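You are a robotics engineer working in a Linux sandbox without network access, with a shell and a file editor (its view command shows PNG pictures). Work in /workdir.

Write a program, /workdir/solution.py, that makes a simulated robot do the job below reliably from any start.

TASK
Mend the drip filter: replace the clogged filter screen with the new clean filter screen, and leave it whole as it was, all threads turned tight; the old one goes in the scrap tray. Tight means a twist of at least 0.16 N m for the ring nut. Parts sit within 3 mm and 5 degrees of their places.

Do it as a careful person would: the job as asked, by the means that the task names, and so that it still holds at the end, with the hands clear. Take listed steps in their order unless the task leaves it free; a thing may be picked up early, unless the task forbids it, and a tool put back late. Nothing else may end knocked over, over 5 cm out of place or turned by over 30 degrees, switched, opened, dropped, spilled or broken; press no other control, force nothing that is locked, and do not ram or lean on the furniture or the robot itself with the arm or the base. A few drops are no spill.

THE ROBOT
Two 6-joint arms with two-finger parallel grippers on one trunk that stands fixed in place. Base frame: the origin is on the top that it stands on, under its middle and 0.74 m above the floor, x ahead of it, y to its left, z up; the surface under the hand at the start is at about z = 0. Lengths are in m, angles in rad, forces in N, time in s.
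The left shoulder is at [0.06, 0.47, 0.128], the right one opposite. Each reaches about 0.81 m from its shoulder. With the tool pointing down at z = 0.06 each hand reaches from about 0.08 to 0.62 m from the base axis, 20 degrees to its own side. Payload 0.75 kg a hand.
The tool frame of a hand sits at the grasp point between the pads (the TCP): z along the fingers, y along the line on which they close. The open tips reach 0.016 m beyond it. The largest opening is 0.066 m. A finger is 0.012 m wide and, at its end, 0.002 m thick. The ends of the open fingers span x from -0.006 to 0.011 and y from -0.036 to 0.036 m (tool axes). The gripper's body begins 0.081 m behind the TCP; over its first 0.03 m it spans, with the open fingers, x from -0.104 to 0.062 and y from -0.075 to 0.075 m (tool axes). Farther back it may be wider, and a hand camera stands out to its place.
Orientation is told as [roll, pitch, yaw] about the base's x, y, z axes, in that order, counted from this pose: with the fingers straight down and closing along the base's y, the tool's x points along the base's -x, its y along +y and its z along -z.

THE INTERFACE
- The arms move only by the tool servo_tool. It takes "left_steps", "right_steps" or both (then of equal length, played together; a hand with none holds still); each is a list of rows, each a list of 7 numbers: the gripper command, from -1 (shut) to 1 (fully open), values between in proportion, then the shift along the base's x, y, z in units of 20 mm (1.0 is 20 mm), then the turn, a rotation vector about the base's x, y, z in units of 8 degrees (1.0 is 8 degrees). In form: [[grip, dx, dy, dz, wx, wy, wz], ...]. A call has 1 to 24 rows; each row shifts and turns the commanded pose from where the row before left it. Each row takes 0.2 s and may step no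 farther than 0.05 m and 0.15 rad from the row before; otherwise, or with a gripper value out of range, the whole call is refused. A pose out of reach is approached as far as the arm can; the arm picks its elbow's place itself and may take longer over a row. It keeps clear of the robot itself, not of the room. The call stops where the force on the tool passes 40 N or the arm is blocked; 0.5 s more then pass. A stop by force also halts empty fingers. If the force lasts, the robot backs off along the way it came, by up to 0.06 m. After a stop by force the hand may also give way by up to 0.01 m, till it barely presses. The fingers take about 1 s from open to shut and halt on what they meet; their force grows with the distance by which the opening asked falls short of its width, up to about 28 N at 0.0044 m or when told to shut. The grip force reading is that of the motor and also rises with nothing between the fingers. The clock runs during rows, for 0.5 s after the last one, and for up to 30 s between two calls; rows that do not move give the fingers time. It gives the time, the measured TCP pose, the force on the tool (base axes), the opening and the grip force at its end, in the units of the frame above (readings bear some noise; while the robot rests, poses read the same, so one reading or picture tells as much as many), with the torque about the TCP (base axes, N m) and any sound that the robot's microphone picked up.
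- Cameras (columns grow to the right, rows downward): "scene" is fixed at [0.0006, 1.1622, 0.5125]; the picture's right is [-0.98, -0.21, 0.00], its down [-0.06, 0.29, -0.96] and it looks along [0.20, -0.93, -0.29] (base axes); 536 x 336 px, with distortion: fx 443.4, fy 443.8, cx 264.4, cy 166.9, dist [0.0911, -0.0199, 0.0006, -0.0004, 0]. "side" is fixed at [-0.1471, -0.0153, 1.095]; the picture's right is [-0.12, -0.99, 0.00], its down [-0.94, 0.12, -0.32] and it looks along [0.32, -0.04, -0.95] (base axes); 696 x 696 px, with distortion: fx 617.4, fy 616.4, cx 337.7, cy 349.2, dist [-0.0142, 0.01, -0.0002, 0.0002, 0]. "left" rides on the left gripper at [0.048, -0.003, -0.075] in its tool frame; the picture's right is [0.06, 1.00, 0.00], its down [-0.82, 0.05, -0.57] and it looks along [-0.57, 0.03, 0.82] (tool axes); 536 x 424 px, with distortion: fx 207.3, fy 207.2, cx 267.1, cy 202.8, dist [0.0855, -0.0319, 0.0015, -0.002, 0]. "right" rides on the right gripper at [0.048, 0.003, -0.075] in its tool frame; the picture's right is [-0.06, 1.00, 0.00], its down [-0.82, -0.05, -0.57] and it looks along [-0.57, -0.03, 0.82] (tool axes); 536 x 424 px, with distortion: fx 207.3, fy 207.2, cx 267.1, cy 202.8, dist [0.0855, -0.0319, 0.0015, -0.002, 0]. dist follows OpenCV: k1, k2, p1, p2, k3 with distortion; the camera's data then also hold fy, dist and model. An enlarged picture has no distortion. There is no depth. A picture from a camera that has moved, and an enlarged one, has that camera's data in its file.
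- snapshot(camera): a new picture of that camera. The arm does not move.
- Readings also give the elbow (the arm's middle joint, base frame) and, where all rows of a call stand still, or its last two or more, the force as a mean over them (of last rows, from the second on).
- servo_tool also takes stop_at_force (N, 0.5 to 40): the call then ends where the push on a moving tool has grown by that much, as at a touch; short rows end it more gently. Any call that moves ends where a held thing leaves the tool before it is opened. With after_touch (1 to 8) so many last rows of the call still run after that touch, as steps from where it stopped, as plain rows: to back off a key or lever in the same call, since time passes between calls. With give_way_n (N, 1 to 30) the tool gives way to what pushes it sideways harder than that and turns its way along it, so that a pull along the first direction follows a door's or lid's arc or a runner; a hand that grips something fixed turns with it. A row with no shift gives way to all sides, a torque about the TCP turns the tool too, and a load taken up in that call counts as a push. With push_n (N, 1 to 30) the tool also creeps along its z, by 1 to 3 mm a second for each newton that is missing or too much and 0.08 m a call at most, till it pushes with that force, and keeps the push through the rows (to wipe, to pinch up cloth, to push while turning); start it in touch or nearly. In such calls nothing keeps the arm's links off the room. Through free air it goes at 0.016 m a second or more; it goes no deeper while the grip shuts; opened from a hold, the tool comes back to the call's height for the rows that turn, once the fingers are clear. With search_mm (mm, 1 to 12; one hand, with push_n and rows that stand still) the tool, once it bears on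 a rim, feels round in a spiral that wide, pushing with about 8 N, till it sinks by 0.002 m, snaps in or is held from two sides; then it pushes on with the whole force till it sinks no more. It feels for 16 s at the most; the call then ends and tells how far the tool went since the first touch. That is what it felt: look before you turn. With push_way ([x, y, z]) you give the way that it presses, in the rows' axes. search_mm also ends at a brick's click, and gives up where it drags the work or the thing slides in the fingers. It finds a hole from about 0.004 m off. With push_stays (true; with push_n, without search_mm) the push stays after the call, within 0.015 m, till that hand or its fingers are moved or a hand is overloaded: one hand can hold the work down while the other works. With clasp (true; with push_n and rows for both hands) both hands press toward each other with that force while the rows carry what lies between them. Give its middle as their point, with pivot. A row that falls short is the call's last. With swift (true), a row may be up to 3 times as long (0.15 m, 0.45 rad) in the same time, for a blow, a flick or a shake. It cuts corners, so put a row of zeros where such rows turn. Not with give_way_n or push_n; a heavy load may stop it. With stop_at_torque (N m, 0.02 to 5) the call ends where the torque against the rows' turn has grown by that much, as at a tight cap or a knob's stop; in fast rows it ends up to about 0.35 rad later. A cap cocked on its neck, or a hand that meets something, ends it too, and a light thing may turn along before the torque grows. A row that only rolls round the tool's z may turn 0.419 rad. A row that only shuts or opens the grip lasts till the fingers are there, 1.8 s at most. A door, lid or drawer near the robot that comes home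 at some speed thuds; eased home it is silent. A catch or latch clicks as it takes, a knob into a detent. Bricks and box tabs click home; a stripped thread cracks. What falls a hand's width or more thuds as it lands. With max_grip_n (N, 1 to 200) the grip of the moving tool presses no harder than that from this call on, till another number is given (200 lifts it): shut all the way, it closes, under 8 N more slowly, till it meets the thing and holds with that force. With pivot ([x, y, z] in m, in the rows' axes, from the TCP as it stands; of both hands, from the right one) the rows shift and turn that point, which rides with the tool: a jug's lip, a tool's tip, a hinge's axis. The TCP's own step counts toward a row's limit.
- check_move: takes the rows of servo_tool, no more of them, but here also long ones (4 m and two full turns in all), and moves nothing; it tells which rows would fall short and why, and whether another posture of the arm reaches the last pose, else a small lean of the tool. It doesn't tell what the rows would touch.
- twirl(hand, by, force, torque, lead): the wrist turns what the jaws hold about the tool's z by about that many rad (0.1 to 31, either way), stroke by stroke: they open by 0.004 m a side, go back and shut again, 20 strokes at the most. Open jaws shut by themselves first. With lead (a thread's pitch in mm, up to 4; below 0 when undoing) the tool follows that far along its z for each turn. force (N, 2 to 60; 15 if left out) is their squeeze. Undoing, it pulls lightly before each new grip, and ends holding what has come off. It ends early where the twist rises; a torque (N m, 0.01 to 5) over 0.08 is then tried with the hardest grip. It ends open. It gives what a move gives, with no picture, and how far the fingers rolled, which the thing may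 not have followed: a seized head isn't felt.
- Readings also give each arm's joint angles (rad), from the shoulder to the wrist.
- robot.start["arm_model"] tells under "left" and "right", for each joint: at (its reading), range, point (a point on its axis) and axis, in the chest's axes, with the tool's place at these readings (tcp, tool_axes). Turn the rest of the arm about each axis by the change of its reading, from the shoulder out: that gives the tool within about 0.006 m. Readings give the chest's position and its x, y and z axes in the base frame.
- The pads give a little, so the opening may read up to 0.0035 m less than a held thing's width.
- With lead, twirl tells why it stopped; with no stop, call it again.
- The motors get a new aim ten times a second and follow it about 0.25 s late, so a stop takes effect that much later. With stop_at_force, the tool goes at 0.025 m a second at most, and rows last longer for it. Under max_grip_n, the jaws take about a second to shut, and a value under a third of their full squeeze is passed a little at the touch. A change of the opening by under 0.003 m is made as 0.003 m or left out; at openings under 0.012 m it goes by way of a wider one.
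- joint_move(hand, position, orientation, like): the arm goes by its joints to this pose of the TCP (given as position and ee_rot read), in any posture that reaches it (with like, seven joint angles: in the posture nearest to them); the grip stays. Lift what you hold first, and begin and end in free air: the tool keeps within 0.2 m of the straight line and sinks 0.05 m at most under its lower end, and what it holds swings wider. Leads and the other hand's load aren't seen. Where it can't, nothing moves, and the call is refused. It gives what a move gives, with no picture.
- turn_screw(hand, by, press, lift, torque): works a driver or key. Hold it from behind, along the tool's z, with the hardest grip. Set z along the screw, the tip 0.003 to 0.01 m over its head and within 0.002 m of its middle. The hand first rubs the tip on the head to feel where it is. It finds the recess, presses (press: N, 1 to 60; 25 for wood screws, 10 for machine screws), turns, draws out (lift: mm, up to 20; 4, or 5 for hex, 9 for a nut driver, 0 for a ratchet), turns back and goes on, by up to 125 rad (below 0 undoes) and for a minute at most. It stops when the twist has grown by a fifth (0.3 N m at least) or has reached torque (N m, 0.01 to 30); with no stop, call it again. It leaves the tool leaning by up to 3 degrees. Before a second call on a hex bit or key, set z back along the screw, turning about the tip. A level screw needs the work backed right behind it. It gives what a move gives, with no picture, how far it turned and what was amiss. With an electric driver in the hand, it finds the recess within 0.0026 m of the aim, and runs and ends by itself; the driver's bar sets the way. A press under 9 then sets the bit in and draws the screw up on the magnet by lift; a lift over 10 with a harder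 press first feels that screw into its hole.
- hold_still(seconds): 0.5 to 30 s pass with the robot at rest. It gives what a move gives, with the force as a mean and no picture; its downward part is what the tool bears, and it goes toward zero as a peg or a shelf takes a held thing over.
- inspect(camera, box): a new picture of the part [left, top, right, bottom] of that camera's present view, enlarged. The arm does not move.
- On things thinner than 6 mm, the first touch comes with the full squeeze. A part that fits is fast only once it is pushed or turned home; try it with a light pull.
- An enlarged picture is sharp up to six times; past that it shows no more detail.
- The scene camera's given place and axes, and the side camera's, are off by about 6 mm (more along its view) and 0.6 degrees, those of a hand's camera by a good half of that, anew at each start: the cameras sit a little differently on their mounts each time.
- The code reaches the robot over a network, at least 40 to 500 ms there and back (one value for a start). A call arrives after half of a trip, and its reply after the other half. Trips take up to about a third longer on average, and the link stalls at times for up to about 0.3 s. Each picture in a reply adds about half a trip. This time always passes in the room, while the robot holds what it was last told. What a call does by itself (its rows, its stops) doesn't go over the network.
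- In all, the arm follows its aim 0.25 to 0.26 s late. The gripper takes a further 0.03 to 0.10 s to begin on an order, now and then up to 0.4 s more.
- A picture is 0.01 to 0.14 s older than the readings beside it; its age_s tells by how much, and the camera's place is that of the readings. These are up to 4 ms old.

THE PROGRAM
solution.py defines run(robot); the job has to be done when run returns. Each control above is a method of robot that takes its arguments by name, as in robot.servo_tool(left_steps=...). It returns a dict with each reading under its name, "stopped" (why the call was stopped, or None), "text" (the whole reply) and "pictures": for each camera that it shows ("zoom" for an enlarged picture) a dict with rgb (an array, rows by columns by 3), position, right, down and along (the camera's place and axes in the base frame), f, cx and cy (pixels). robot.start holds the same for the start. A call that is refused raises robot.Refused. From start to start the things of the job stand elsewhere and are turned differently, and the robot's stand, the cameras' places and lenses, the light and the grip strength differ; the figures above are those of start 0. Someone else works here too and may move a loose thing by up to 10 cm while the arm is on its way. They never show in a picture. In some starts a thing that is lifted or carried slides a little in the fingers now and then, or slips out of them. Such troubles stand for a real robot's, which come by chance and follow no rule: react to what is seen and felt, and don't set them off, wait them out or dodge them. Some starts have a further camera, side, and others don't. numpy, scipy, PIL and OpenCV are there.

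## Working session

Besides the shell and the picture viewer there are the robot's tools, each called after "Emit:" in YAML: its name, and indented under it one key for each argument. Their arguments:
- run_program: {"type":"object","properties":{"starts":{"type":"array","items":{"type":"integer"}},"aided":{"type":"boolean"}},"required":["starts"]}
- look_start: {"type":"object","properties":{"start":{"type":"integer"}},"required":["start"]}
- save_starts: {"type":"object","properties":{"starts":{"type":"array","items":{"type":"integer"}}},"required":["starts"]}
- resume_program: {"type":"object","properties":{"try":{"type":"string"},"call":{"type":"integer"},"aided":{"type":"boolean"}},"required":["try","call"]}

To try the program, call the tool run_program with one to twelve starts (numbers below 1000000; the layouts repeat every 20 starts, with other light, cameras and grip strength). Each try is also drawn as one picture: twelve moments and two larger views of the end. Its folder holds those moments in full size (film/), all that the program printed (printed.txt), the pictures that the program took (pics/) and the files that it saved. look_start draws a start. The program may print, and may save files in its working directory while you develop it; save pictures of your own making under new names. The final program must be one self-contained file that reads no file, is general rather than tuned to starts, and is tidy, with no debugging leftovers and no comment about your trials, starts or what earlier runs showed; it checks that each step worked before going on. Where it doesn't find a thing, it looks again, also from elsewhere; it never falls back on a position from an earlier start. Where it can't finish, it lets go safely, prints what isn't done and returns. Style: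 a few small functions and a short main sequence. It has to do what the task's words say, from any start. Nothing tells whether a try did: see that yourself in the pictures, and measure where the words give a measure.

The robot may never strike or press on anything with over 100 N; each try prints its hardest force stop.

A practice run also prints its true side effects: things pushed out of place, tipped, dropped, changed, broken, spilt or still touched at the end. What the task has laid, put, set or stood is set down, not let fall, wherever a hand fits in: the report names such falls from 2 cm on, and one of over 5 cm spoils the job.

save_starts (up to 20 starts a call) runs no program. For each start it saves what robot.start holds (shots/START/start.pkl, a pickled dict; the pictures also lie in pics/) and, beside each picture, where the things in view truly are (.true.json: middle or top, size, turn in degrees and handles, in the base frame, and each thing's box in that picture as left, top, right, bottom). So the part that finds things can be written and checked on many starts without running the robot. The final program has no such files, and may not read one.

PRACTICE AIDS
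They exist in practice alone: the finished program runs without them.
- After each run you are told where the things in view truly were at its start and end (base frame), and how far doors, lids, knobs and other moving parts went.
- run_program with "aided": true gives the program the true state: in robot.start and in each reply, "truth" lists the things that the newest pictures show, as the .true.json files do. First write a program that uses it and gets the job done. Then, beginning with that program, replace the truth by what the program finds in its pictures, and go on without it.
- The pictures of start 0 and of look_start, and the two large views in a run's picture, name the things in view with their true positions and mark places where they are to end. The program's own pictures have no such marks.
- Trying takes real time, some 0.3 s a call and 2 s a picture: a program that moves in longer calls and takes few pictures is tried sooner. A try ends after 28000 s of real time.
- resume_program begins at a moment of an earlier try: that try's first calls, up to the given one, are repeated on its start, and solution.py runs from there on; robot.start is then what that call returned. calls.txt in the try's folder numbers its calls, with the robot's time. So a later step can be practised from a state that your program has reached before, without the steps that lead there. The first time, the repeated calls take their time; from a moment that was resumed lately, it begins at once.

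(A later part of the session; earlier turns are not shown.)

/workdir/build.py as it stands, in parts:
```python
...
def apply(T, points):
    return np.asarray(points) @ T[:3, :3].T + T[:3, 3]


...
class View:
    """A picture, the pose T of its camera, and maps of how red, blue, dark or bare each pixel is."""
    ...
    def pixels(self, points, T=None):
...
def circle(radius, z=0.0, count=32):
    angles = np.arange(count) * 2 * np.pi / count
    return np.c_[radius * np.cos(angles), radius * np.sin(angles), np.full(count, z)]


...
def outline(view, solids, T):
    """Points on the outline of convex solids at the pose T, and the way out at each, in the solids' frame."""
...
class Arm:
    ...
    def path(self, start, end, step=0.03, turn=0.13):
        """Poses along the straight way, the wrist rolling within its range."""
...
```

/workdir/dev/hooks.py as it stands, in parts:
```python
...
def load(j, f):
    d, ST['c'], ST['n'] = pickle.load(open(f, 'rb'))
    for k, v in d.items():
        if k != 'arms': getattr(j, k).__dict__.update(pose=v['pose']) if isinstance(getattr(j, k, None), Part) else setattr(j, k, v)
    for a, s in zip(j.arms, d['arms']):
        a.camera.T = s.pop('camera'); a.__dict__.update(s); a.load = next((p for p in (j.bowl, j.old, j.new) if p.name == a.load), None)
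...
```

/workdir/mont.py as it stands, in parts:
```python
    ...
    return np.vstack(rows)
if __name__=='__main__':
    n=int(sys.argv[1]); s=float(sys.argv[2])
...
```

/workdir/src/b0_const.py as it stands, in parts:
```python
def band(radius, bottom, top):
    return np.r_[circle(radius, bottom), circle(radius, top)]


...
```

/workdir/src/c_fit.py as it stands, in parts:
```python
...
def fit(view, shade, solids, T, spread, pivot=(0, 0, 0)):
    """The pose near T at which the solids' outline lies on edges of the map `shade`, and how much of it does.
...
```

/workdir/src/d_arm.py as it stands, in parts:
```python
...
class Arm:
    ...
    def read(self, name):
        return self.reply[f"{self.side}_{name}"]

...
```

```bash
cd /workdir && cat dev/hooks.py mk.sh build.py
```

```text
# ---------------- dev hooks
import pickle, time, traceback, os, sys, json
np.set_printoptions(suppress=True, precision=1, linewidth=200)
LOG = open('log.txt', 'w'); ST = dict(n=0, t=0, truth={}, depth=0, pics=[], job=None)
def log(*a): print(f"[{ST['n']:3d} {ST['t']:5.0f}]" + ' ' * ST['depth'], *a, file=LOG, flush=True)
class Spy:
    def __init__(s, r): s.r = r; s.start = r.start; s.Refused = r.Refused
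    def __getattr__(s, k):
        f = getattr(s.r, k)
        def g(**kw):
            o = f(**kw); ST['n'] += 1; ST['t'] = o.get('t', ST['t'])
            for t in o.get('truth', []):
                if 'centre' in t:
                    old = ST['truth'].get(t['name']); ST['truth'][t['name']] = t
            if o.get('stopped'): log('STOP', o['stopped'][:150])
            for kk in o:
                if any(w in kk for w in ('sound', 'hear', 'micro')): log('SOUND', kk, o[kk])
            if o.get('pictures'): ST['pic'] = list(o['pictures'].values())[0]
            return o
        return g
NAMES = {'bowl': ('ring nut', 0.01), 'clogged screen': ('clogged filter screen', 0.0425), 'clean screen': ('clean filter screen', 0.0425), 'scrap tray': ('scrap tray', 0.014)}
def true_xyz(job, P):
    "believed point -> true base frame, by the board"
    c = ST.get('c')
    if c is None or job.board is None: return P
    B = job.board if job.board[0, 0] > 0 else job.board @ pose(rotation=rot(np.pi * UP))
    return apply(inv(B), P) + c
def vs(job, part, T):
    n, h = NAMES[part.name]; t = ST['truth'].get(n)
    if T is None: return 'none'
    s = f"at {true_xyz(job, apply(T, h * UP)) * 1000} lean {np.degrees(T[:2, 2])}"
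    return s + (f" ERR {(true_xyz(job, apply(T, h * UP)) - t['centre']) * 1000} tilt {t['tilt']} yaw {t['yaw']:.0f}" if t else '')
def hand(a):
    T = a.true(); j = ST['job']; p = true_xyz(j, T[:3, 3]) * 1000
    return f"{a.side[0]} {p} lean {np.degrees(T[:2, 2])} yaw {np.degrees(np.arctan2(-T[0, 1], T[1, 1])):.0f} lag {(a.reading() - a.aim)[:3, 3] * 1000} F {np.array(a.read('force'))} w {a.read('width') * 1000:.1f}"
def wrap(cls, name, after=None, before=None):
    f = getattr(cls, name)
    def g(s, *a, **k):
        if before: log(name, before(s, *a, **k))
        ST['depth'] += 1
        try: r = f(s, *a, **k)
        except Trouble as e:
            if not getattr(e, 'told', 0): log('TROUBLE', name, e); e.told = 1
            raise
        finally: ST['depth'] -= 1
        if after: log(name, after(s, r, *a, **k))
        return r
    g.__name__ = name; setattr(cls, name, g)
_fit = fit
def fit(view, shade, solids, T, spread, pivot=(0, 0, 0)):
    r = _fit(view, shade, solids, T, spread, pivot); ST['q'] = r[1]
    if ST.get('keep'): ST['pics'].append(dict(n=ST['n'], who=ST['keep'], pic=ST['pic'], T=view.T, solids=solids, T0=T, spread=spread, pivot=pivot, out=r, truth=dict(ST['truth']), board=ST['job'].board, c=ST.get('c'), tool=view.arm.true()))
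    return r
def keeping(cls, name):
    f = getattr(cls, name)
    def g(s, *a, **k):
        ST['keep'] = name
        try: return f(s, *a, **k)
        finally: ST['keep'] = None
    setattr(cls, name, g)
for n_ in ('track', 'check_load', 'nut_height'): keeping(Job, n_)
_fix = fix_on_board
def fix_on_board(view, board):
    b = view.T; r = _fix(view, board); M = inv(view.arm.camera.T)
    ST['fix'] = f"fix {((view.T @ M) - (b @ M))[:3, 3] * 1000} {np.degrees(norm(rotvec(view.T[:3, :3] @ b[:3, :3].T))):.1f}d" if r else 'nofix'
    return r
wrap(Arm, 'move', lambda a, r, T, *x, **k: f"{hand(a)} miss {(a.true() - T)[:3, 3] * 1000} {k if k else ''}")
wrap(Arm, 'set_grip', lambda a, r, *x: f"{x} {hand(a)}")
wrap(Arm, 'twist', lambda a, r: f"{r:.2f} nut {ST['truth'].get('ring nut', {}).get('yaw')}")
wrap(Bench, 'look', lambda j, r, a, *x, **k: ST['fix'])
wrap(Bench, 'anchor', lambda j, r, f: f"board {j.board[:3, 3] * 1000} {np.degrees(rotvec(j.board[:3, :3]))} " + ' '.join(f"{a.error[:3, 3] * 1000} {np.degrees(rotvec(a.error[:3, :3]))}" for a in j.arms))
wrap(Bench, 'sightings', lambda j, r, p, *x: f"{p.name} " + ' '.join(f"{q:.2f}@{(T[:2, 3] * 1000).round()}" for q, T in r[:6]))
wrap(Bench, 'spot', lambda j, r, p, v: f"{p.name} {r} {vs(j, p, p.pose)}")
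wrap(Bench, 'travel', None, lambda j, a, T: f"{a.side} to {T[:3, 3] * 1000} strain {a.strain(T):.2f} room {j.clearance(a, T) * 1000:.0f}")
wrap(Job, 'track', lambda j, r, a, p: f"{p.name} q {ST['q']:.2f} {vs(j, p, p.pose)}")
wrap(Job, 'check_load', lambda j, r, a, *x, **k: f"q {ST['q']:.2f} {vs(j, a.load, r)} grip@ {apply(a.hold, [PAD, 0, 0]) * 1000} tilt {np.degrees(a.hold[:2, 2])}")
wrap(Job, 'nut_height', lambda j, r, a: f"{r * 1000:.1f} q {ST['q']:.2f} {vs(j, j.bowl, j.bowl.pose)}")
wrap(Job, 'stroke', lambda j, r, a, *x, **k: f"{r} twist {-a.reading()[:3, 2] @ a.read('torque'):.2f} " + str([(t['centre'], t['yaw'], t['tilt']) for n, t in ST['truth'].items() if n in ('ring nut', 'filter bowl')]))
wrap(Job, 'plan', lambda j, r, p, *x: f"{p.name} {r[0].side} tilt {np.degrees(r[1][0, 2]):.0f} yaw {np.degrees(rotvec(p.pose[:3, :3])[2]):.0f}")
STEPS = ['survey', 'undo_nut', 'take_off_bowl', 'scrap_old_screen', 'fit_new_screen', 'put_back_bowl', 'tighten_nut']
def save(j):
    d = {k: (v.__dict__ if isinstance(v, Part) else v) for k, v in j.__dict__.items() if k not in ('arms',)}
    d['arms'] = [{k: (v.T if k == 'camera' else v.name if isinstance(v, Part) else v) for k, v in a.__dict__.items() if k not in ('robot', 'reply')} for a in j.arms]
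    pickle.dump((d, ST['c'], ST['n']), open(f"state{ST['n']}.pkl", 'wb'))
def load(j, f):
    d, ST['c'], ST['n'] = pickle.load(open(f, 'rb'))
    for k, v in d.items():
        if k != 'arms': getattr(j, k).__dict__.update(pose=v['pose']) if isinstance(getattr(j, k, None), Part) else setattr(j, k, v)
    for a, s in zip(j.arms, d['arms']):
        a.camera.T = s.pop('camera'); a.__dict__.update(s); a.load = next((p for p in (j.bowl, j.old, j.new) if p.name == a.load), None)
_run, _init = run, Bench.__init__
CFG = json.load(open('/workdir/dev/cfg.json'))
def init(j, robot):
    ST['job'] = j
    if CFG.get('resume'):
        now = robot.start; robot.start = pickle.load(open(os.path.dirname(CFG['resume']) + '/start.pkl', 'rb')); _init(j, robot); load(j, CFG['resume'])
        for a in j.arms: a.reply = robot.servo_tool(left_steps=[[j.arms[0].grip, 0, 0, 0, 0, 0, 0]]) if 'left_position' not in now else now
    else: _init(j, robot)
    pickle.dump({k: v for k, v in robot.start.items()}, open('start.pkl', 'wb'))
Bench.__init__ = init
def step(name):
    f = getattr(Job, name)
    def g(j):
        if STEPS.index(name) < STEPS.index(CFG.get('from', 'survey')) or STEPS.index(name) > STEPS.index(CFG.get('to', 'tighten_nut')): return
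        log('=====', name); save(j); return f(j)
    g.__name__ = name; setattr(Job, name, g)
for n_ in STEPS: step(n_)
def run(robot):
    ST['c'] = None
    for t in robot.start.get('truth', []):
        if t['name'] == 'ring nut': ST['c'] = np.array(t['centre']) * [1, 1, 0]
    t0 = time.time()
    try: _run(Spy(robot))
    except Exception: log(traceback.format_exc()); print(traceback.format_exc()[-600:])
    pickle.dump(ST['pics'], open('fits.pkl', 'wb')); log('real', time.time() - t0, 'cpu', time.process_time())
#!/bin/sh
# mk.sh [final | json-cfg]
cd /workdir; cat src/a_geo.py src/b_vis.py src/b0_const.py src/c_fit.py src/d_arm.py src/e_job.py src/f_steps.py > build.py
if [ "$1" = final ]; then cp build.py solution.py; else echo "${1:-{\}}" > dev/cfg.json; cat build.py dev/hooks.py > solution.py; fi
python3 -m py_compile solution.py; wc -l build.py; cat dev/cfg.json
import itertools
from contextlib import contextmanager
from dataclasses import dataclass

import cv2
import numpy as np
from numpy.linalg import inv, norm
from scipy import ndimage
from scipy.optimize import least_squares
from scipy.spatial.transform import Rotation

UP = np.array([0.0, 0.0, 1.0])
DOWN = np.diag([-1.0, 1.0, -1.0])


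def rot(vector):
    return Rotation.from_rotvec(vector).as_matrix()


def rotvec(matrix):
    return Rotation.from_matrix(matrix).as_rotvec()


def unit(v):
    return v / np.maximum(norm(v, axis=-1, keepdims=True), 1e-9)


def pose(position=(0, 0, 0), rotation=np.eye(3)):
    T = np.eye(4)
    T[:3, :3], T[:3, 3] = rotation, position
    return T


def apply(T, points):
    return np.asarray(points) @ T[:3, :3].T + T[:3, 3]


def raised(T, height):
    return pose(height * UP) @ T


def pointing(yaw=0.0, tilt=0.0):
    return rot([0, 0, yaw]) @ rot([0, -tilt, 0]) @ DOWN


def swing(a, b):
    """The shortest rotation vector that turns the unit vector a into b."""
    axis = np.cross(a, b)
    return unit(axis) * np.arctan2(norm(axis), a @ b)


def camera_pose(picture):
    axes = np.c_[picture["right"], picture["down"], picture["along"]]
    return pose(picture["position"], Rotation.from_matrix(axes).as_matrix())


class View:
    """A picture, the pose T of its camera, and maps of how red, blue, dark or bare each pixel is."""

    def __init__(self, picture, T, arm=None, reading=None):
        self.T, self.arm, self.reading = T, arm, reading
        self.focal = np.array([picture["f"], picture.get("fy", picture["f"])])
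        self.centre = np.array([picture["cx"], picture["cy"]])
        self.lens = np.array(picture.get("dist", np.zeros(5)), float)
        rgb = np.asarray(picture["rgb"], np.float32)
        r, g, b = cv2.split(rgb)
        self.light = rgb.mean(-1)
        self.dark = np.log(280 / (self.light + 25))
        self.red = np.clip((r - g) / (3 * self.light + 40) / 0.35, 0, 1)
        self.blue = np.clip((b - r) / (3 * self.light + 40) / 0.3, 0, 1)
        smooth = np.log(cv2.GaussianBlur(rgb, (0, 0), 1) + 5)
        hue = smooth[..., ::2] - smooth[..., 1:2]
        greenish = (hue.max(-1) < -0.05) & (self.light > 60)
        hue -= np.median(hue[greenish], axis=0) if greenish.any() else 0
        self.table = (np.clip(2 - norm(hue, axis=-1) / 0.07, 0, 1) * (self.light > 50)).astype(np.float32)
        self.metal = (np.clip(hue[..., 1] / 0.15, 0, 1) * (hue[..., 0] < hue[..., 1] + 0.03) * (self.light > 60))

    def pixels(self, points, T=None):
        T = self.T if T is None else T
        q = (np.asarray(points) - T[:3, 3]) @ T[:3, :3]
        x, y = np.moveaxis(q[..., :2] / np.maximum(q[..., 2:], 1e-3), -1, 0)
        k1, k2, p1, p2, k3 = self.lens
        r = np.minimum(x * x + y * y, 3.2)
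        gain = 1 + r * (k1 + r * (k2 + r * k3))
        bent = [x * gain + 2 * p1 * x * y + p2 * (r + 2 * x * x), y * gain + 2 * p2 * x * y + p1 * (r + 2 * y * y)]
        return np.stack(bent, -1) * self.focal + self.centre

    def sample(self, image, points):
        uv = np.moveaxis(self.pixels(points)[..., ::-1], -1, 0)
        return ndimage.map_coordinates(image, uv, np.float32, order=1)

    def at_height(self, pixels, z):
        K = np.array([[self.focal[0], 0, self.centre[0]], [0, self.focal[1], self.centre[1]], [0, 0, 1]])
        flat = cv2.undistortPoints(np.asarray(pixels, float).reshape(-1, 1, 2), K, self.lens)[:, 0]
        rays = np.c_[flat, np.ones(len(flat))] @ self.T[:3, :3].T
        return self.T[:3, 3] + rays * (z - self.T[2, 3]) / np.minimum(rays[:, 2:], -0.05)


def grid(centre, half, step):
    ticks = np.arange(-half, half + step / 2, step)
    return np.stack(np.meshgrid(ticks, ticks, [0], indexing="ij"), -1)[:, :, 0] + centre


def circle(radius, z=0.0, count=32):
    angles = np.arange(count) * 2 * np.pi / count
    return np.c_[radius * np.cos(angles), radius * np.sin(angles), np.full(count, z)]


def peaks(image, width, least, most):
    """Row and column of the strongest local maxima."""
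    found = np.argwhere((image == ndimage.maximum_filter(image, width)) & (image > least))
    return found[np.argsort(-image[tuple(found.T)])[:most]]


def band(radius, bottom, top):
    return np.r_[circle(radius, bottom), circle(radius, top)]


SCREWS = np.array([(i * x, j * y, z) for x, y, z in ((0.037, 0.105, 0.0185), (0.026, 0.06, 0.0255))
                   for i in (-1, 1) for j in (-1, 1)])
SCREEN = [band(0.012, 0, 0.008), band(0.012, 0.077, 0.085)]
NUT = [band(0.029, 0, 0.02)]
TRAY = [np.array(list(itertools.product((-0.055, 0.055), (-0.065, 0.065), (0, 0.028))))]
FINGERS = [np.array([(x, side * y, z) for x, y, z in ((-0.0061, 0.033, -0.02), (-0.0002, 0.033, 0.0144), (0.0092, 0.033, 0.0144),
            (0.0092, 0.0354, 0.0144), (0.0144, 0.0405, -0.006), (0.005, 0.04, -0.02))]) for side in (-1, 1)]
BODY = np.array(list(itertools.product(np.linspace(-0.108, 0.066, 8), np.linspace(-0.075, 0.075, 7), (-0.078, -0.115, -0.15))))
FINGER_SIDES = np.array([(0.004, side * (0.04 + 0.4 * (0.016 - z)), z) for side in (-1, 0, 1) for z in (0.016, -0.01, -0.035, -0.06)])
PAD = 0.004
GAZE = np.array([-0.11, 0, 0.99])
SHAKE = np.array([0.012, 0.027, -0.024, 0.018, -0.0054, 0.012])
SOCKET, COLLAR, NUT_TIGHT, NUT_LOOSE, BOWL_SEAT, TRAY_FLOOR = 0.078, 0.092, 0.074, 0.083, 0.086, 0.004
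PITCH, TWIST = 0.003, 0.55
CELL, TALLEST = 0.005, 0.27
YAWS = np.radians(np.arange(-180, 180, 15))
TILTS = np.arange(-0.1, 0.55, 0.1)
STRIPS = (0.27, 0.2), (0.22, -0.1), (0.16, -0.38)


def outline(view, solids, T):
    """Points on the outline of convex solids at the pose T, and the way out at each, in the solids' frame."""
    eye = apply(inv(T), view.T[:3, 3])
    points, outward = [], []
    for solid in solids:
        flat = view.pixels(apply(T, solid)).astype(np.float32)
        hull = cv2.convexHull(flat, returnPoints=False)[:, 0]
        hull = np.r_[hull, hull[0]]
        run = np.r_[0, np.cumsum(norm(np.diff(flat[hull], axis=0), axis=1) + 1e-6)]
        edge, share = np.divmod(np.interp((np.arange(56) + 0.5) / 56 * run[-1], run, np.arange(len(hull))), 1)
        start, along = solid[hull][edge.astype(int)], np.diff(solid[hull], axis=0)[edge.astype(int)]
        here = start + share[:, None] * along
        across = unit(np.cross(along, here - eye))
        points.append(here)
        outward.append(across * np.sign((across * (here - solid.mean(0))).sum(1, keepdims=True)))
    points = np.concatenate(points)
    pixel = norm(points - eye, axis=1, keepdims=True) / view.focal[0]
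    return points, np.concatenate(outward) * pixel


def fit(view, shade, solids, T, spread, pivot=(0, 0, 0)):
    """The pose near T at which the solids' outline lies on edges of the map `shade`, and how much of it does.

    `spread` tells how far off T may be: turns about the pivot, then shifts, along T's own axes."""
    spread, pivot, rng = np.asarray(spread, float), np.asarray(pivot, float), np.random.default_rng(0)

    def moved(x):
        R = rot(x[:3] * spread[:3])
        return T @ pose(pivot + x[3:] * spread[3:] - R @ pivot, R)

    x, scatter = np.zeros(6), np.eye(6)
    for _ in range(7):
        points, outward = outline(view, solids, moved(x))
        trials = rng.multivariate_normal(x, scatter, 250)
        turns, shifts = rot(trials[:, :3] * spread[:3]).transpose(0, 2, 1), trials[:, None, 3:] * spread[3:]
        centres = view.pixels(apply(T, (points - pivot) @ turns + pivot + shifts))
< truncated lines 296-765 >
...f, arm, need_board=False):
        """Makes sure that the part is still in the fingers, and measures how it sits there."""
        part = arm.load
        if abs(arm.read("width") - part.width) > 0.005:
            raise Trouble(f"the {part.name} isn't in the fingers")
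        view = self.look(arm, need_board)
        between = apply(arm.hold, [PAD, 0, 0]) * UP
        T, quality = fit(view, getattr(view, part.shade), part.solids, arm.true() @ inv(arm.hold),
                         [0.01, 0.06, 0, 0.001, 0.001, 0.005], between)
        if quality < 0.3:
            raise Trouble(f"the {part.name} can't be made out in the fingers")
        arm.hold = inv(T) @ arm.true()
        return T

    def plan(self, part, goal, lift):
        """The arm and the grasp that serve best both to take the part and, by one of the ways `goal` lists, to put it."""
        options = []
        for arm, tilt in itertools.product(self.arms, TILTS):
            hold = holding(part.grip, tilt)
            taking, way = self.best(arm, [[P @ hold, raised(P, lift) @ hold] for P in turns(upright(part.pose))], part)
            putting = self.best(arm, goal(arm, raised(hold, part.sag)), part)[0] if taking < 50 else 100
            options.append((taking + putting, arm, way[0] @ inv(hold), hold))
        cost, arm, part.pose, hold = min(options, key=lambda option: option[0])
        if cost > 30:
            raise Trouble(f"the {part.name} is out of reach")
        return arm, hold

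    def pick(self, part, goal):
        """Takes the part and lifts it clear; gives the arm that holds it."""
        for arm in self.arms:
            if arm.load is part:
                return arm
        if not self.fitted(part):
            self.search(part)
        hover = part.top - part.grip + 0.04
        lift = 0.118 if part is self.bowl and self.fitted(part) else hover
        arm, hold = self.plan(part, goal, lift)
        planned = part.pose
        self.travel(arm, raised(planned @ hold, hover))
        self.track(arm, part)
        if apart(part.pose, planned) > 0.035:
            raise Trouble(f"the {part.name} has moved")
        part.pose = pose(part.pose[:3, 3], planned[:3, :3])
        arm.move(raised(part.pose @ hold, hover - 0.01), shake=0.6)
        for attempt in range(5):
            self.track(arm, part)
            miss = apply(inv(part.pose @ hold), arm.true()[:3, 3])
            if norm(miss[:2]) < 0.0015 and abs(miss[2]) < 0.004 or attempt == 4:
                break
            arm.move(part.pose @ hold, 0.012, shake=0.8)
        if norm(miss[:2]) > 0.004:
            raise Trouble(f"the fingers won't settle round the {part.name}")
        arm.set_grip(-1)
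        arm.load, arm.hold = part, raised(hold, part.sag)
        if abs(arm.read("width") - part.width) < 0.005:
            arm.move(raised(part.pose @ hold, 0.02), 0.005, shake=0.4, touching=True)
            if arm.aim[2, 3] - arm.reading()[2, 3] > 0.011:
                raise Trouble(f"the {part.name} is stuck")
            arm.move(raised(part.pose @ hold, lift), 0.01, shake=0.4)
        self.check_load(arm)
        return arm

    def let_go(self, arm, grip=1.0):
        """Opens the fingers and lifts them clear."""
        part, arm.load = arm.load, None
        arm.set_grip(grip)
        arm.move(raised(arm.true(), part.top - part.grip + 0.04), 0.01)
        if grip < 1:
            arm.set_grip(1.0)

    def to_table(self, arm, hold):
        return [[raised(P, 0.04) @ hold, P @ hold] for spot in self.free_spots(arm) for P in turns(spot)]

    def stand(self, arm):
        """Stands the held part on a bare place, lowering it till the table takes it."""
        part = arm.load
        place = self.best(arm, self.to_table(arm, arm.hold), part)[1][1] @ inv(arm.hold)
        self.travel(arm, raised(place, 0.04) @ arm.hold)
        self.check_load(arm)
        arm.move(raised(place, 0.02 - part.sag) @ arm.hold, shake=0.6)
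        for depth in (0.004, 0.01, 0.016, 0.022, 0.028):
            arm.move(raised(place, -part.sag - depth) @ arm.hold, 0.005, shake=0.4, touching=True)
            if arm.reading()[2, 3] - arm.aim[2, 3] > 0.005:
                break
        else:
            raise Trouble(f"the {part.name} doesn't meet the table")
        part.pose = place
        self.let_go(arm)
        self.track(arm, part)

    def seat(self, part, level, gates):
        """Brings the part over the filter, lines it up at each (height, slack) of `gates`, and lowers it to `level`."""
        def ways(arm, hold):
            return [[raised(P, gates[0][0]) @ hold, raised(P, gates[1][0]) @ hold] for P in turns(self.on_filter(level))]

        arm = self.pick(part, ways)
        place = at_level(self.best(arm, ways(arm, arm.hold), part)[1][0] @ inv(arm.hold), level)
        self.travel(arm, raised(place, gates[0][0]) @ arm.hold)
        for attempt in range(5):
            for height, slack in gates[min(attempt, 1):]:
                self.line_up(arm, raised(place, height), slack)
            arm.move(raised(place, -0.003) @ arm.hold, 0.004, shake=0.5, touching=True)
            self.look(arm, need_board=True)
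            if (arm.true() @ inv(arm.hold))[2, 3] < level + 0.004:
                part.pose = raised(place, 0.008 * (part is self.bowl))
                self.let_go(arm)
                return self.track(arm, part)
            arm.move(raised(place, gates[1][0]) @ arm.hold, 0.008, shake=0.6)
        raise Trouble(f"the {part.name} won't go in")

    def line_up(self, arm, goal, slack):
        """Moves the held part till its lower end is within `slack` of the goal."""
        for _ in range(10):
            miss = inv(goal) @ self.check_load(arm, need_board=True)
            if norm(miss[:2, 3]) < slack and abs(miss[2, 3]) < 0.005 and norm(miss[:2, 2]) < 0.03:
                return
            arm.move(goal @ arm.hold, 0.01, shake=1)
            slack *= 1.1
        raise Trouble(f"the {arm.load.name} won't settle over the filter")

    def nut_height(self, arm):
        view = self.look(arm, need_board=True)
        T, quality = fit(view, view.blue, NUT, self.on_filter(0.079), [0.01, 0.01, 0, 0.0005, 0.0005, 0.005])
        if quality < 0.3:
            raise Trouble("the ring nut isn't on the filter")
        self.bowl.pose = self.on_filter(T[2, 3])
        return T[2, 3]

    @contextmanager
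    def round_bowl(self):
        """Brings a hand's open fingers round the bowl, and away afterwards.

        Gives the arm and, for both ends of half a turn, the hand's pose and the error of its readings there."""
        def ways(arm):
            return [[pose(self.board[:3, 3] + 0.14 * UP, pointing(yaw + turn)) @ pose([-0.001, 0, 0]) for turn in (0, 3.1)]
                    for yaw in YAWS if -2.3 < yaw + 1.2 * arm.sign < -0.8]

        (_, way), arm = min(((self.best(arm, ways(arm), self.bowl), arm) for arm in self.arms), key=lambda pair: pair[0][0])
        above = self.best(arm, [[P @ holding(0.215, tilt)] for P in turns(self.board) for tilt in TILTS])[1][0]
        self.travel(arm, above)
        for _ in range(2):
            self.look(arm, need_board=True)
            arm.move(above, shake=0.6)
        ends = {}
        for T in way[::-arm.sign]:
            for _ in range(2):
                arm.move(T, 0.012, shake=0.6)
                self.look(arm, need_board=True)
            ends[T is way[1]] = T, arm.error
        try:
            yield arm, (ends[False], ends[True])
        finally:
            arm.set_grip(1.0)
            self.go_to_end(arm, ends[arm.sign > 0], 0.14)
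            arm.move(above, 0.012)

    def go_to_end(self, arm, end, z, **how):
        arm.error = end[1]
        return arm.move(at_level(end[0], z), **how)

    def stroke(self, arm, start, end, z, rise, **stop):
        """Grips the nut, whose lower face is at z, and turns it from one end of the stroke to the other."""
        self.go_to_end(arm, start, z + 0.024, step=0.01)
        self.go_to_end(arm, start, z + 0.024, shake=0.6)
        arm.set_grip(-1)
        if not 0.054 < arm.read("width") < 0.061:
            raise Trouble("the fingers missed the ring nut")
        return self.go_to_end(arm, end, z + 0.024 + rise, **stop)

    def undo_nut(self):
        with self.round_bowl() as (arm, (first, last)):
            for _ in range(3):
                z = self.nut_height(arm)
                for _ in range(int(max(NUT_LOOSE - z, 0) / (PITCH / 2)) + 2):
                    self.stroke(arm, first, last, min(z, NUT_LOOSE), PITCH / 2)
                    arm.set_grip(1.0)
                    z += PITCH / 2
                self.go_to_end(arm, last, 0.14, step=0.01)
                if self.nut_height(arm) > NUT_LOOSE - 0.001:
                    return
        raise Trouble("the ring nut won't come undone")

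    def take_off_bowl(self):
        self.stand(self.pick(self.bowl, self.to_table))

    def to_tray(self, arm, hold):
        """Ways to lay a screen in the tray: its low end meets the floor aslant, and it swivels flat in the fingers."""
        ways, grip = [], hold[2, 3]
        for P, side in itertools.product(turns(at_level(self.tray.pose, TRAY_FLOOR + 0.008)), (-1, 1)):
            low = P @ pose([-0.04 * side, 0, 0], rot([0, 0.65 * side, 0]))
            flat = pose(apply(P, [(grip - 0.04) * side, 0, 0.012]) - apply(low, grip * UP)) @ low
            ways.append([raised(low, 0.05) @ hold, low @ hold, flat @ hold])
        return ways

    def scrap_old_screen(self):
        arm = self.pick(self.old, self.to_tray)
        if not self.spot(self.tray, [self.look(self.watch(self.tray.pose[:3, 3], [arm]))]):
            raise Trouble("the scrap tray isn't where it was")
        self.check_load(arm)
        over, low, flat = self.best(arm, self.to_tray(arm, arm.hold), self.old)[1]
        self.travel(arm, over)
        arm.move(raised(low, 0.015), 0.01, shake=0.5)
        arm.move(low, 0.005)
        arm.set_grip(-1, 5)
        arm.move(flat, 0.004)
        self.let_go(arm, 0.3)
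        self.old.pose = pose(self.tray.pose[:3, 3], rot([np.pi / 2, 0, 0]))
        view = self.look(self.watch(self.tray.pose[:3, 3], [arm]))
        inside = view.sample(view.red, apply(self.tray.pose, grid(0.016 * UP, 0.055, 0.001)))
        if not self.spot(self.tray, [view]) or (inside > 0.35).sum() < 100:
            raise Trouble("the clogged screen isn't in the tray")

    def fit_new_screen(self):
        self.seat(self.new, SOCKET, [(0.04, 0.003), (0.024, 0.0008)])
        miss = apply(inv(self.on_filter(SOCKET)) @ self.new.pose, self.new.top * UP) - self.new.top * UP
        if norm(miss[:2]) > 0.004 or abs(miss[2]) > 0.003:
            raise Trouble("the clean screen doesn't sit straight in its socket")

    def put_back_bowl(self):
        self.seat(self.bowl, BOWL_SEAT - 0.012, [(0.116, 0.002), (0.03, 0.001)])
        if abs(self.bowl.pose[2, 3] - NUT_LOOSE) > 0.003:
            raise Trouble("the ring nut doesn't lie on its thread")

    def snug(self, arm):
        """Turns on in small steps till the twist is well above what is asked; False if it doesn't get there."""
        for _ in range(18):
            arm.move(arm.true(arm.aim) @ pose(rotation=rot(0.03 * UP)))
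            if arm.twist() > TWIST:
                return True
        return False

    def tighten_nut(self):
        with self.round_bowl() as (arm, (last, first)):
            z = self.nut_height(arm)
            for _ in range(12):
                tight = not self.stroke(arm, first, last, max(z, NUT_TIGHT), -PITCH / 2, stop_at_torque=0.25) and self.snug(arm)
                arm.set_grip(1.0)
                z -= PITCH / 2
                if tight:
                    arm.move(raised(arm.true(), 0.04), 0.01)
                    self.go_to_end(arm, first, 0.14)
                    if self.nut_height(arm) < NUT_TIGHT + 0.0015:
                        return
                    break
        raise Trouble("the ring nut isn't down and tight")

    def recover(self):
        """After trouble: a hand that has lost its part opens and rises."""
        for arm in self.arms:
            if arm.load and abs(arm.read("width") - arm.load.width) > 0.005:
                self.let_go(arm)

    def attempt(self, step):
        for _ in range(3):
            try:
                step()
                return True
            except Trouble as trouble:
                print(f"Trouble: {trouble}.")
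                self.recover()
        return False

    def withdraw(self):
        for arm in self.arms:
            if arm.load:
                self.attempt(lambda: self.stand(arm))
            self.attempt(lambda: self.travel(arm, arm.home))


def run(robot):
    job = Job(robot)
    steps = [job.survey, job.undo_nut, job.take_off_bowl, job.scrap_old_screen, job.fit_new_screen, job.put_back_bowl, job.tighten_nut]
    while steps and job.attempt(steps[0]):
        steps.pop(0)
    job.withdraw()
    print("Not done: " + ", ".join(step.__name__.replace("_", " ") for step in steps) if steps else "The filter is mended.")
```

```bash
cd /workdir && cat > solution.py <<'E'
import numpy as np
def show(tag, r):
    t = {t['name']: t for t in r.get('truth', [])}
    n = t.get('ring nut', {})
    print(tag, np.round(np.array(r['left_position'])*1000,1), round(np.degrees(r['left_ee_rot'][2])), r['left_force'], r['left_torque'][2], r['left_width'], n.get('centre'), n.get('yaw'), n.get('tilt'), r['stopped'])
def run(robot):
    show('0', robot.start)
    for i in range(8):
        show('turn', robot.servo_tool(left_steps=[[-1,0,0,0,0,0,0.5]]))
    for i in range(6):
        show('up', robot.servo_tool(left_steps=[[-1,0,0,0.15,0,0,0]]))
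E
```

```text
(no output)
```

Emit:
resume_program:
  try: "016_start0"
  call: 81
  aided: true

```text
start 0: the program ran to its end; ended at 226 s after 14 calls; force stops 0; side effects: filter nut is still touched; picture: runs/017_start0/film.png
truly, at the start (base frame, m): clean filter screen middle [0.189, -0.101, 0.043], turned 174.0 degrees; filter bowl middle [0.22, 0.05, 0.128], turned -90.0 degrees; ring nut middle [0.22, 0.05, 0.084], turned -90.0 degrees; clogged filter screen middle [0.22, 0.05, 0.121], turned -90.0 degrees; scrap tray top [0.21, 0.27, 0.004], turned -90.0 degrees; scrap tray middle [0.21, 0.27, 0.014], turned -90.0 degrees; drip filter leaflet middle [0.497, 0.131, 0.133], turned -105.0 degrees
truly, at the end (base frame, m): clean filter screen middle [0.189, -0.101, 0.043], turned 174.0 degrees; filter bowl middle [0.219, 0.049, 0.128], turned -92.0 degrees; ring nut middle [0.218, 0.049, 0.112], turned -87.0 degrees; clogged filter screen middle [0.22, 0.05, 0.121], turned -90.0 degrees; scrap tray top [0.21, 0.27, 0.004], turned -90.0 degrees; scrap tray middle [0.21, 0.27, 0.014], turned -90.0 degrees; drip filter leaflet middle [0.497, 0.131, 0.133], turned -105.0 degrees
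0 [227.8  49.4 105.9] 179 [-0.6, 2.7, 0.3] -0.01 0.0572 [0.22, 0.05, 0.093] -118.0 0 None
turn [227.7  49.3 106.4] -177 [-2.5, 9.1, -0.5] -0.1 0.0572 [0.22, 0.05, 0.094] -115.0 0 None
turn [227.4  49.2 108.7] -173 [-3.7, 8.9, -3.8] -0.08 0.0572 [0.219, 0.05, 0.096] -111.0 0 None
turn [227.2  48.4 111.2] -169 [-3.8, 12.3, -3.0] -0.06 0.0572 [0.219, 0.049, 0.099] -107.0 0 None
turn [227.2  48.1 111.1] -165 [-3.9, 12.4, -3.8] -0.06 0.0572 [0.219, 0.049, 0.099] -103.0 1 None
turn [226.7  48.5 111.6] -161 [-4.9, 12.4, -2.3] -0.04 0.0572 [0.218, 0.049, 0.099] -99.0 1 None
turn [226.7  48.3 111.1] -157 [-4.2, 13.3, -3.0] -0.08 0.0572 [0.218, 0.049, 0.099] -95.0 2 None
turn [226.5  48.8 111.3] -153 [-3.6, 11.7, -2.0] -0.06 0.0572 [0.218, 0.049, 0.099] -91.0 2 None
turn [227.   48.5 111.6] -149 [-1.8, 9.3, -1.3] -0.08 0.0572 [0.218, 0.049, 0.099] -87.0 2 None
up [226.8  48.4 113.6] -149 [-4.6, 11.8, -2.9] -0.05 0.0572 [0.218, 0.049, 0.101] -87.0 2 None
up [227.1  48.1 115.5] -149 [-5.0, 11.1, -2.6] -0.04 0.0572 [0.218, 0.049, 0.103] -87.0 3 None
up [227.   48.  117.5] -149 [-4.1, 9.7, -2.8] -0.05 0.0572 [0.219, 0.049, 0.105] -87.0 3 None
up [227.2  47.6 120.4] -149 [-4.3, 9.3, -3.6] -0.05 0.0572 [0.219, 0.049, 0.108] -87.0 3 None
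up [227.4  47.6 122.3] -149 [-3.7, 9.2, -4.4] -0.03 0.0572 [0.219, 0.048, 0.11] -87.0 3 None
up [226.9  47.9 123.5] -149 [-2.6, 6.5, -5.2] -0.04 0.0572 [0.218, 0.049, 0.111] -87.0 3 None
```

```bash
cd /workdir && ls runs/016_start0 | head -20; grep -n -E "^ *(82|74) " runs/016_start0/calls.txt | cut -c1-900; sed -n 80,84p runs/016_start0/calls.txt | cut -c1-600
```

```text
calls.txt
film
film.png
fits.pkl
log.txt
pics
printed.txt
solution.py
start.pkl
state0.pkl
state112.pkl
state172.pkl
state18.pkl
74:74 199.6 s servo_tool
82:82 217.0 s servo_tool
80 212.2 s servo_tool
81 213.8 s servo_tool
82 217.0 s servo_tool
83 218.5 s servo_tool
84 221.6 s servo_tool
```

```bash
cd /workdir && python3 - <<'E'
s=open('solution.py').read()
s=s[:s.index("    for i in range(8)")]+"""    for i in range(6):
        show('turn', robot.servo_tool(left_steps=[[-1,0,0,-0.03,0,0,0.92]]*3))
    for i in range(4):
        show('up', robot.servo_tool(left_steps=[[-1,0,0,0.15,0,0,0]]))
"""
open('solution.py','w').write(s)
E
```

```text
(no output)
```

Emit:
resume_program:
  try: "016_start0"
  call: 81
  aided: true

```text
start 0: the program ran to its end; ended at 225 s after 10 calls; force stops 0; side effects: filter nut is still touched; picture: runs/018_start0/film.png
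truly, at the start (base frame, m): clean filter screen middle [0.189, -0.101, 0.043], turned 174.0 degrees; filter bowl middle [0.22, 0.05, 0.128], turned -90.0 degrees; ring nut middle [0.22, 0.05, 0.084], turned -90.0 degrees; clogged filter screen middle [0.22, 0.05, 0.121], turned -90.0 degrees; scrap tray top [0.21, 0.27, 0.004], turned -90.0 degrees; scrap tray middle [0.21, 0.27, 0.014], turned -90.0 degrees; drip filter leaflet middle [0.497, 0.131, 0.133], turned -105.0 degrees
truly, at the end (base frame, m): clean filter screen middle [0.189, -0.101, 0.043], turned 174.0 degrees; filter bowl middle [0.22, 0.05, 0.128], turned -60.0 degrees; ring nut middle [0.22, 0.05, 0.097], turned 12.0 degrees; clogged filter screen middle [0.22, 0.05, 0.121], turned -90.0 degrees; scrap tray top [0.21, 0.27, 0.004], turned -90.0 degrees; scrap tray middle [0.21, 0.27, 0.014], turned -90.0 degrees; drip filter leaflet middle [0.497, 0.131, 0.133], turned -105.0 degrees
0 [227.8  49.4 105.9] 179 [-0.6, 2.7, 0.3] -0.01 0.0572 [0.22, 0.05, 0.093] -118.0 0 None
turn [226.9  48.8 109.2] -159 [-4.4, 13.1, -3.0] -0.08 0.0572 [0.219, 0.049, 0.097] -97.0 1 None
turn [227.   48.1 108.2] -137 [-4.9, 12.8, -3.0] -0.08 0.0572 [0.219, 0.049, 0.096] -75.0 3 None
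turn [228.4  48.  106.9] -115 [-3.5, 11.1, -1.9] -0.08 0.0572 [0.22, 0.049, 0.095] -54.0 5 None
turn [229.6  48.2 106.9] -93 [-5.0, 14.1, 0.9] -0.1 0.0572 [0.22, 0.049, 0.096] -32.0 7 None
turn [230.8  47.7 106.8] -71 [3.0, -5.0, 9.4] -0.11 0.0572 [0.221, 0.047, 0.097] -10.0 9 None
turn [235.2  49.2 100.3] -49 [6.7, -8.3, 7.7] -0.14 0.0572 [0.225, 0.048, 0.091] 12.0 13 None
up [235.   49.2 100.3] -48 [4.7, -5.0, 1.9] -0.08 0.0572 [0.225, 0.048, 0.091] 13.0 13 None
up [233.5  49.6 100.4] -48 [3.2, -2.7, -2.0] -0.09 0.0572 [0.224, 0.048, 0.092] 13.0 13 None
up [232.1  49.6 101. ] -48 [0.0, 4.1, -6.6] -0.03 0.0572 [0.222, 0.049, 0.092] 13.0 14 None
up [230.5  50.1 104.7] -48 [-1.2, 4.7, -4.6] 0.0 0.0572 [0.22, 0.05, 0.097] 12.0 6 None
```

```bash
cd /workdir && tail -2 runs/016_start0/log.txt | cut -c1-200
cat > dev/ov.py <<'E'
# ov.py run idx... : overlay of saved fits
import sys, pickle; sys.path.insert(0,'/workdir')
from build import *
def overlay(f, T=None, solids=None, scale=4, half=70):
    v = View(f['pic'], f['T']); T = f['out'][0] if T is None else T; solids = solids or f['solids']
    im = np.ascontiguousarray(f['pic']['rgb'][..., ::-1]); pts = v.pixels(apply(T, outline(v, solids, T)[0]))
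    half = int(max(np.ptp(pts, axis=0).max() / 2 + 20, 40)); c = (pts.min(0) + pts.max(0)) / 2; scale = 500 / (2 * half)
    M = np.array([[scale, 0, 250 - scale * c[0]], [0, scale, 250 - scale * c[1]]])
    big = cv2.warpAffine(im, M, (500, 500), flags=cv2.INTER_CUBIC)
    for p in pts: cv2.circle(big, tuple(int(round(x)) for x in M @ [*p, 1]), 1, (0, 255, 255), -1)
    cv2.putText(big, f"{f['n']} {f['who']} q{f['out'][1]:.2f}", (5, 15), 0, .5, (255, 255, 255), 1)
    return big
def sheet(ims, name='v/m.png', n=3):
    ims = ims + [np.zeros_like(ims[0])] * (-len(ims) % n)
    cv2.imwrite(name, np.vstack([np.hstack(ims[i:i + n]) for i in range(0, len(ims), n)]))
if __name__ == '__main__':
    F = pickle.load(open(f'runs/{sys.argv[1]}/fits.pkl', 'rb'))
    if len(sys.argv) == 2: print([(f['n'], f['who'], round(f['out'][1], 2)) for f in F])
    else: sheet([overlay([f for f in F if f['n'] == int(n)][-1]) for n in sys.argv[2:]])
E
rm -f v/m.png; python3 dev/ov.py 016_start0 35 77 78; ls v/m.png
```

```text
[230   590]  move r [ 292.5 -452.3  319.4] lean [-0.1 -0. ] yaw 0 lag [ 0.3  0.2 -0.6] F [-0.2  0.  -0.1] w 65.9 miss [ 0.3  0.2 -0.6] 
[230   590] real 1112.1853976249695 cpu 12.981489877
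v/m.png
```

View /workdir/v/m.png

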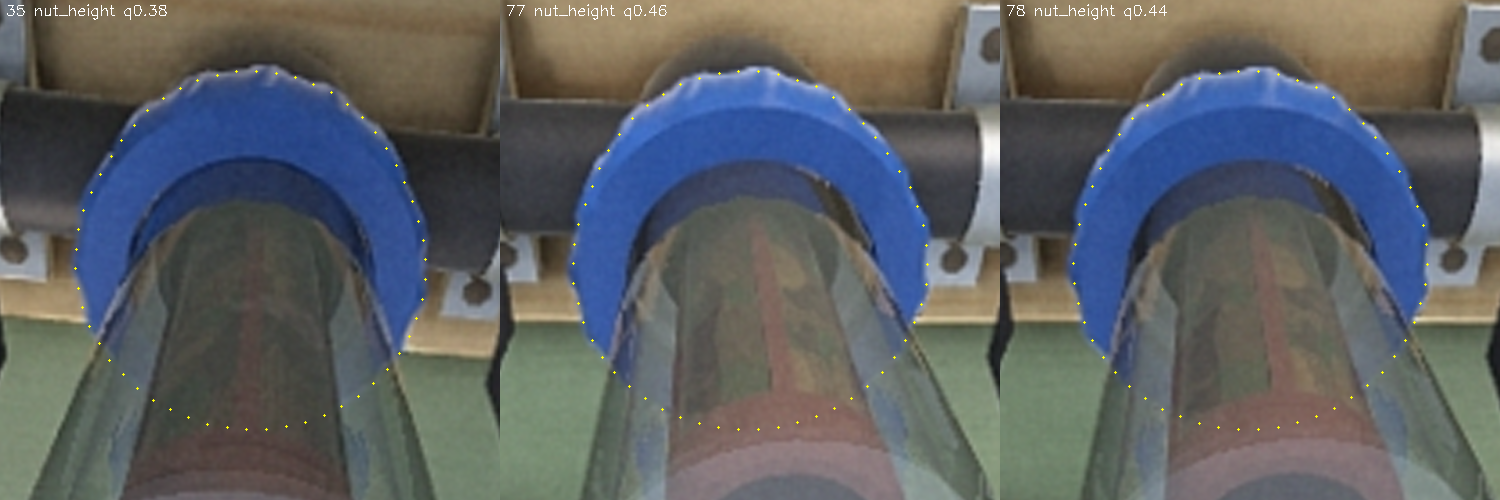

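```bash
cd /workdir && cat > dev/t10.py <<'E'
import sys; sys.path.insert(0,'/workdir'); sys.path.insert(0,'/workdir/dev')
from ov import *
F = pickle.load(open('runs/016_start0/fits.pkl','rb'))
for r in (0.029,0.0293,0.0296):
    out=[]
    for f in F:
        v=View(f['pic'],f['T']); T,q=fit(v,v.blue,[band(r,0,.02)],f['T0'],f['spread']); out.append(f"{(T[2,3]+.01-f['truth']['ring nut']['centre'][2])*1000:.1f}/{q:.2f}")
    print(r,*out)
E
python3 dev/t10.py
```

```text
0.029 -0.7/0.38 -1.6/0.46 -1.6/0.44 -1.7/0.47 -1.5/0.42 -1.1/0.46 -1.2/0.39 -1.0/0.44 -1.3/0.38 -1.2/0.46 -1.2/0.44 -1.7/0.43 -1.3/0.42 -2.4/0.39 -2.3/0.39
0.0293 -1.9/0.41 -2.5/0.46 -2.6/0.46 -2.6/0.44 -2.5/0.44 -2.1/0.41 -2.0/0.39 -1.9/0.38 -2.1/0.40 -2.1/0.38 -2.1/0.37 -2.6/0.45 -2.4/0.46 -3.1/0.36 -2.9/0.37
0.0296 -3.3/0.42 -3.4/0.42 -3.5/0.43 -3.6/0.46 -3.3/0.48 -3.2/0.41 -3.0/0.38 -2.9/0.42 -3.0/0.41 -3.0/0.43 -3.0/0.45 -3.4/0.41 -3.5/0.42 -3.8/0.32 -3.6/0.37
```

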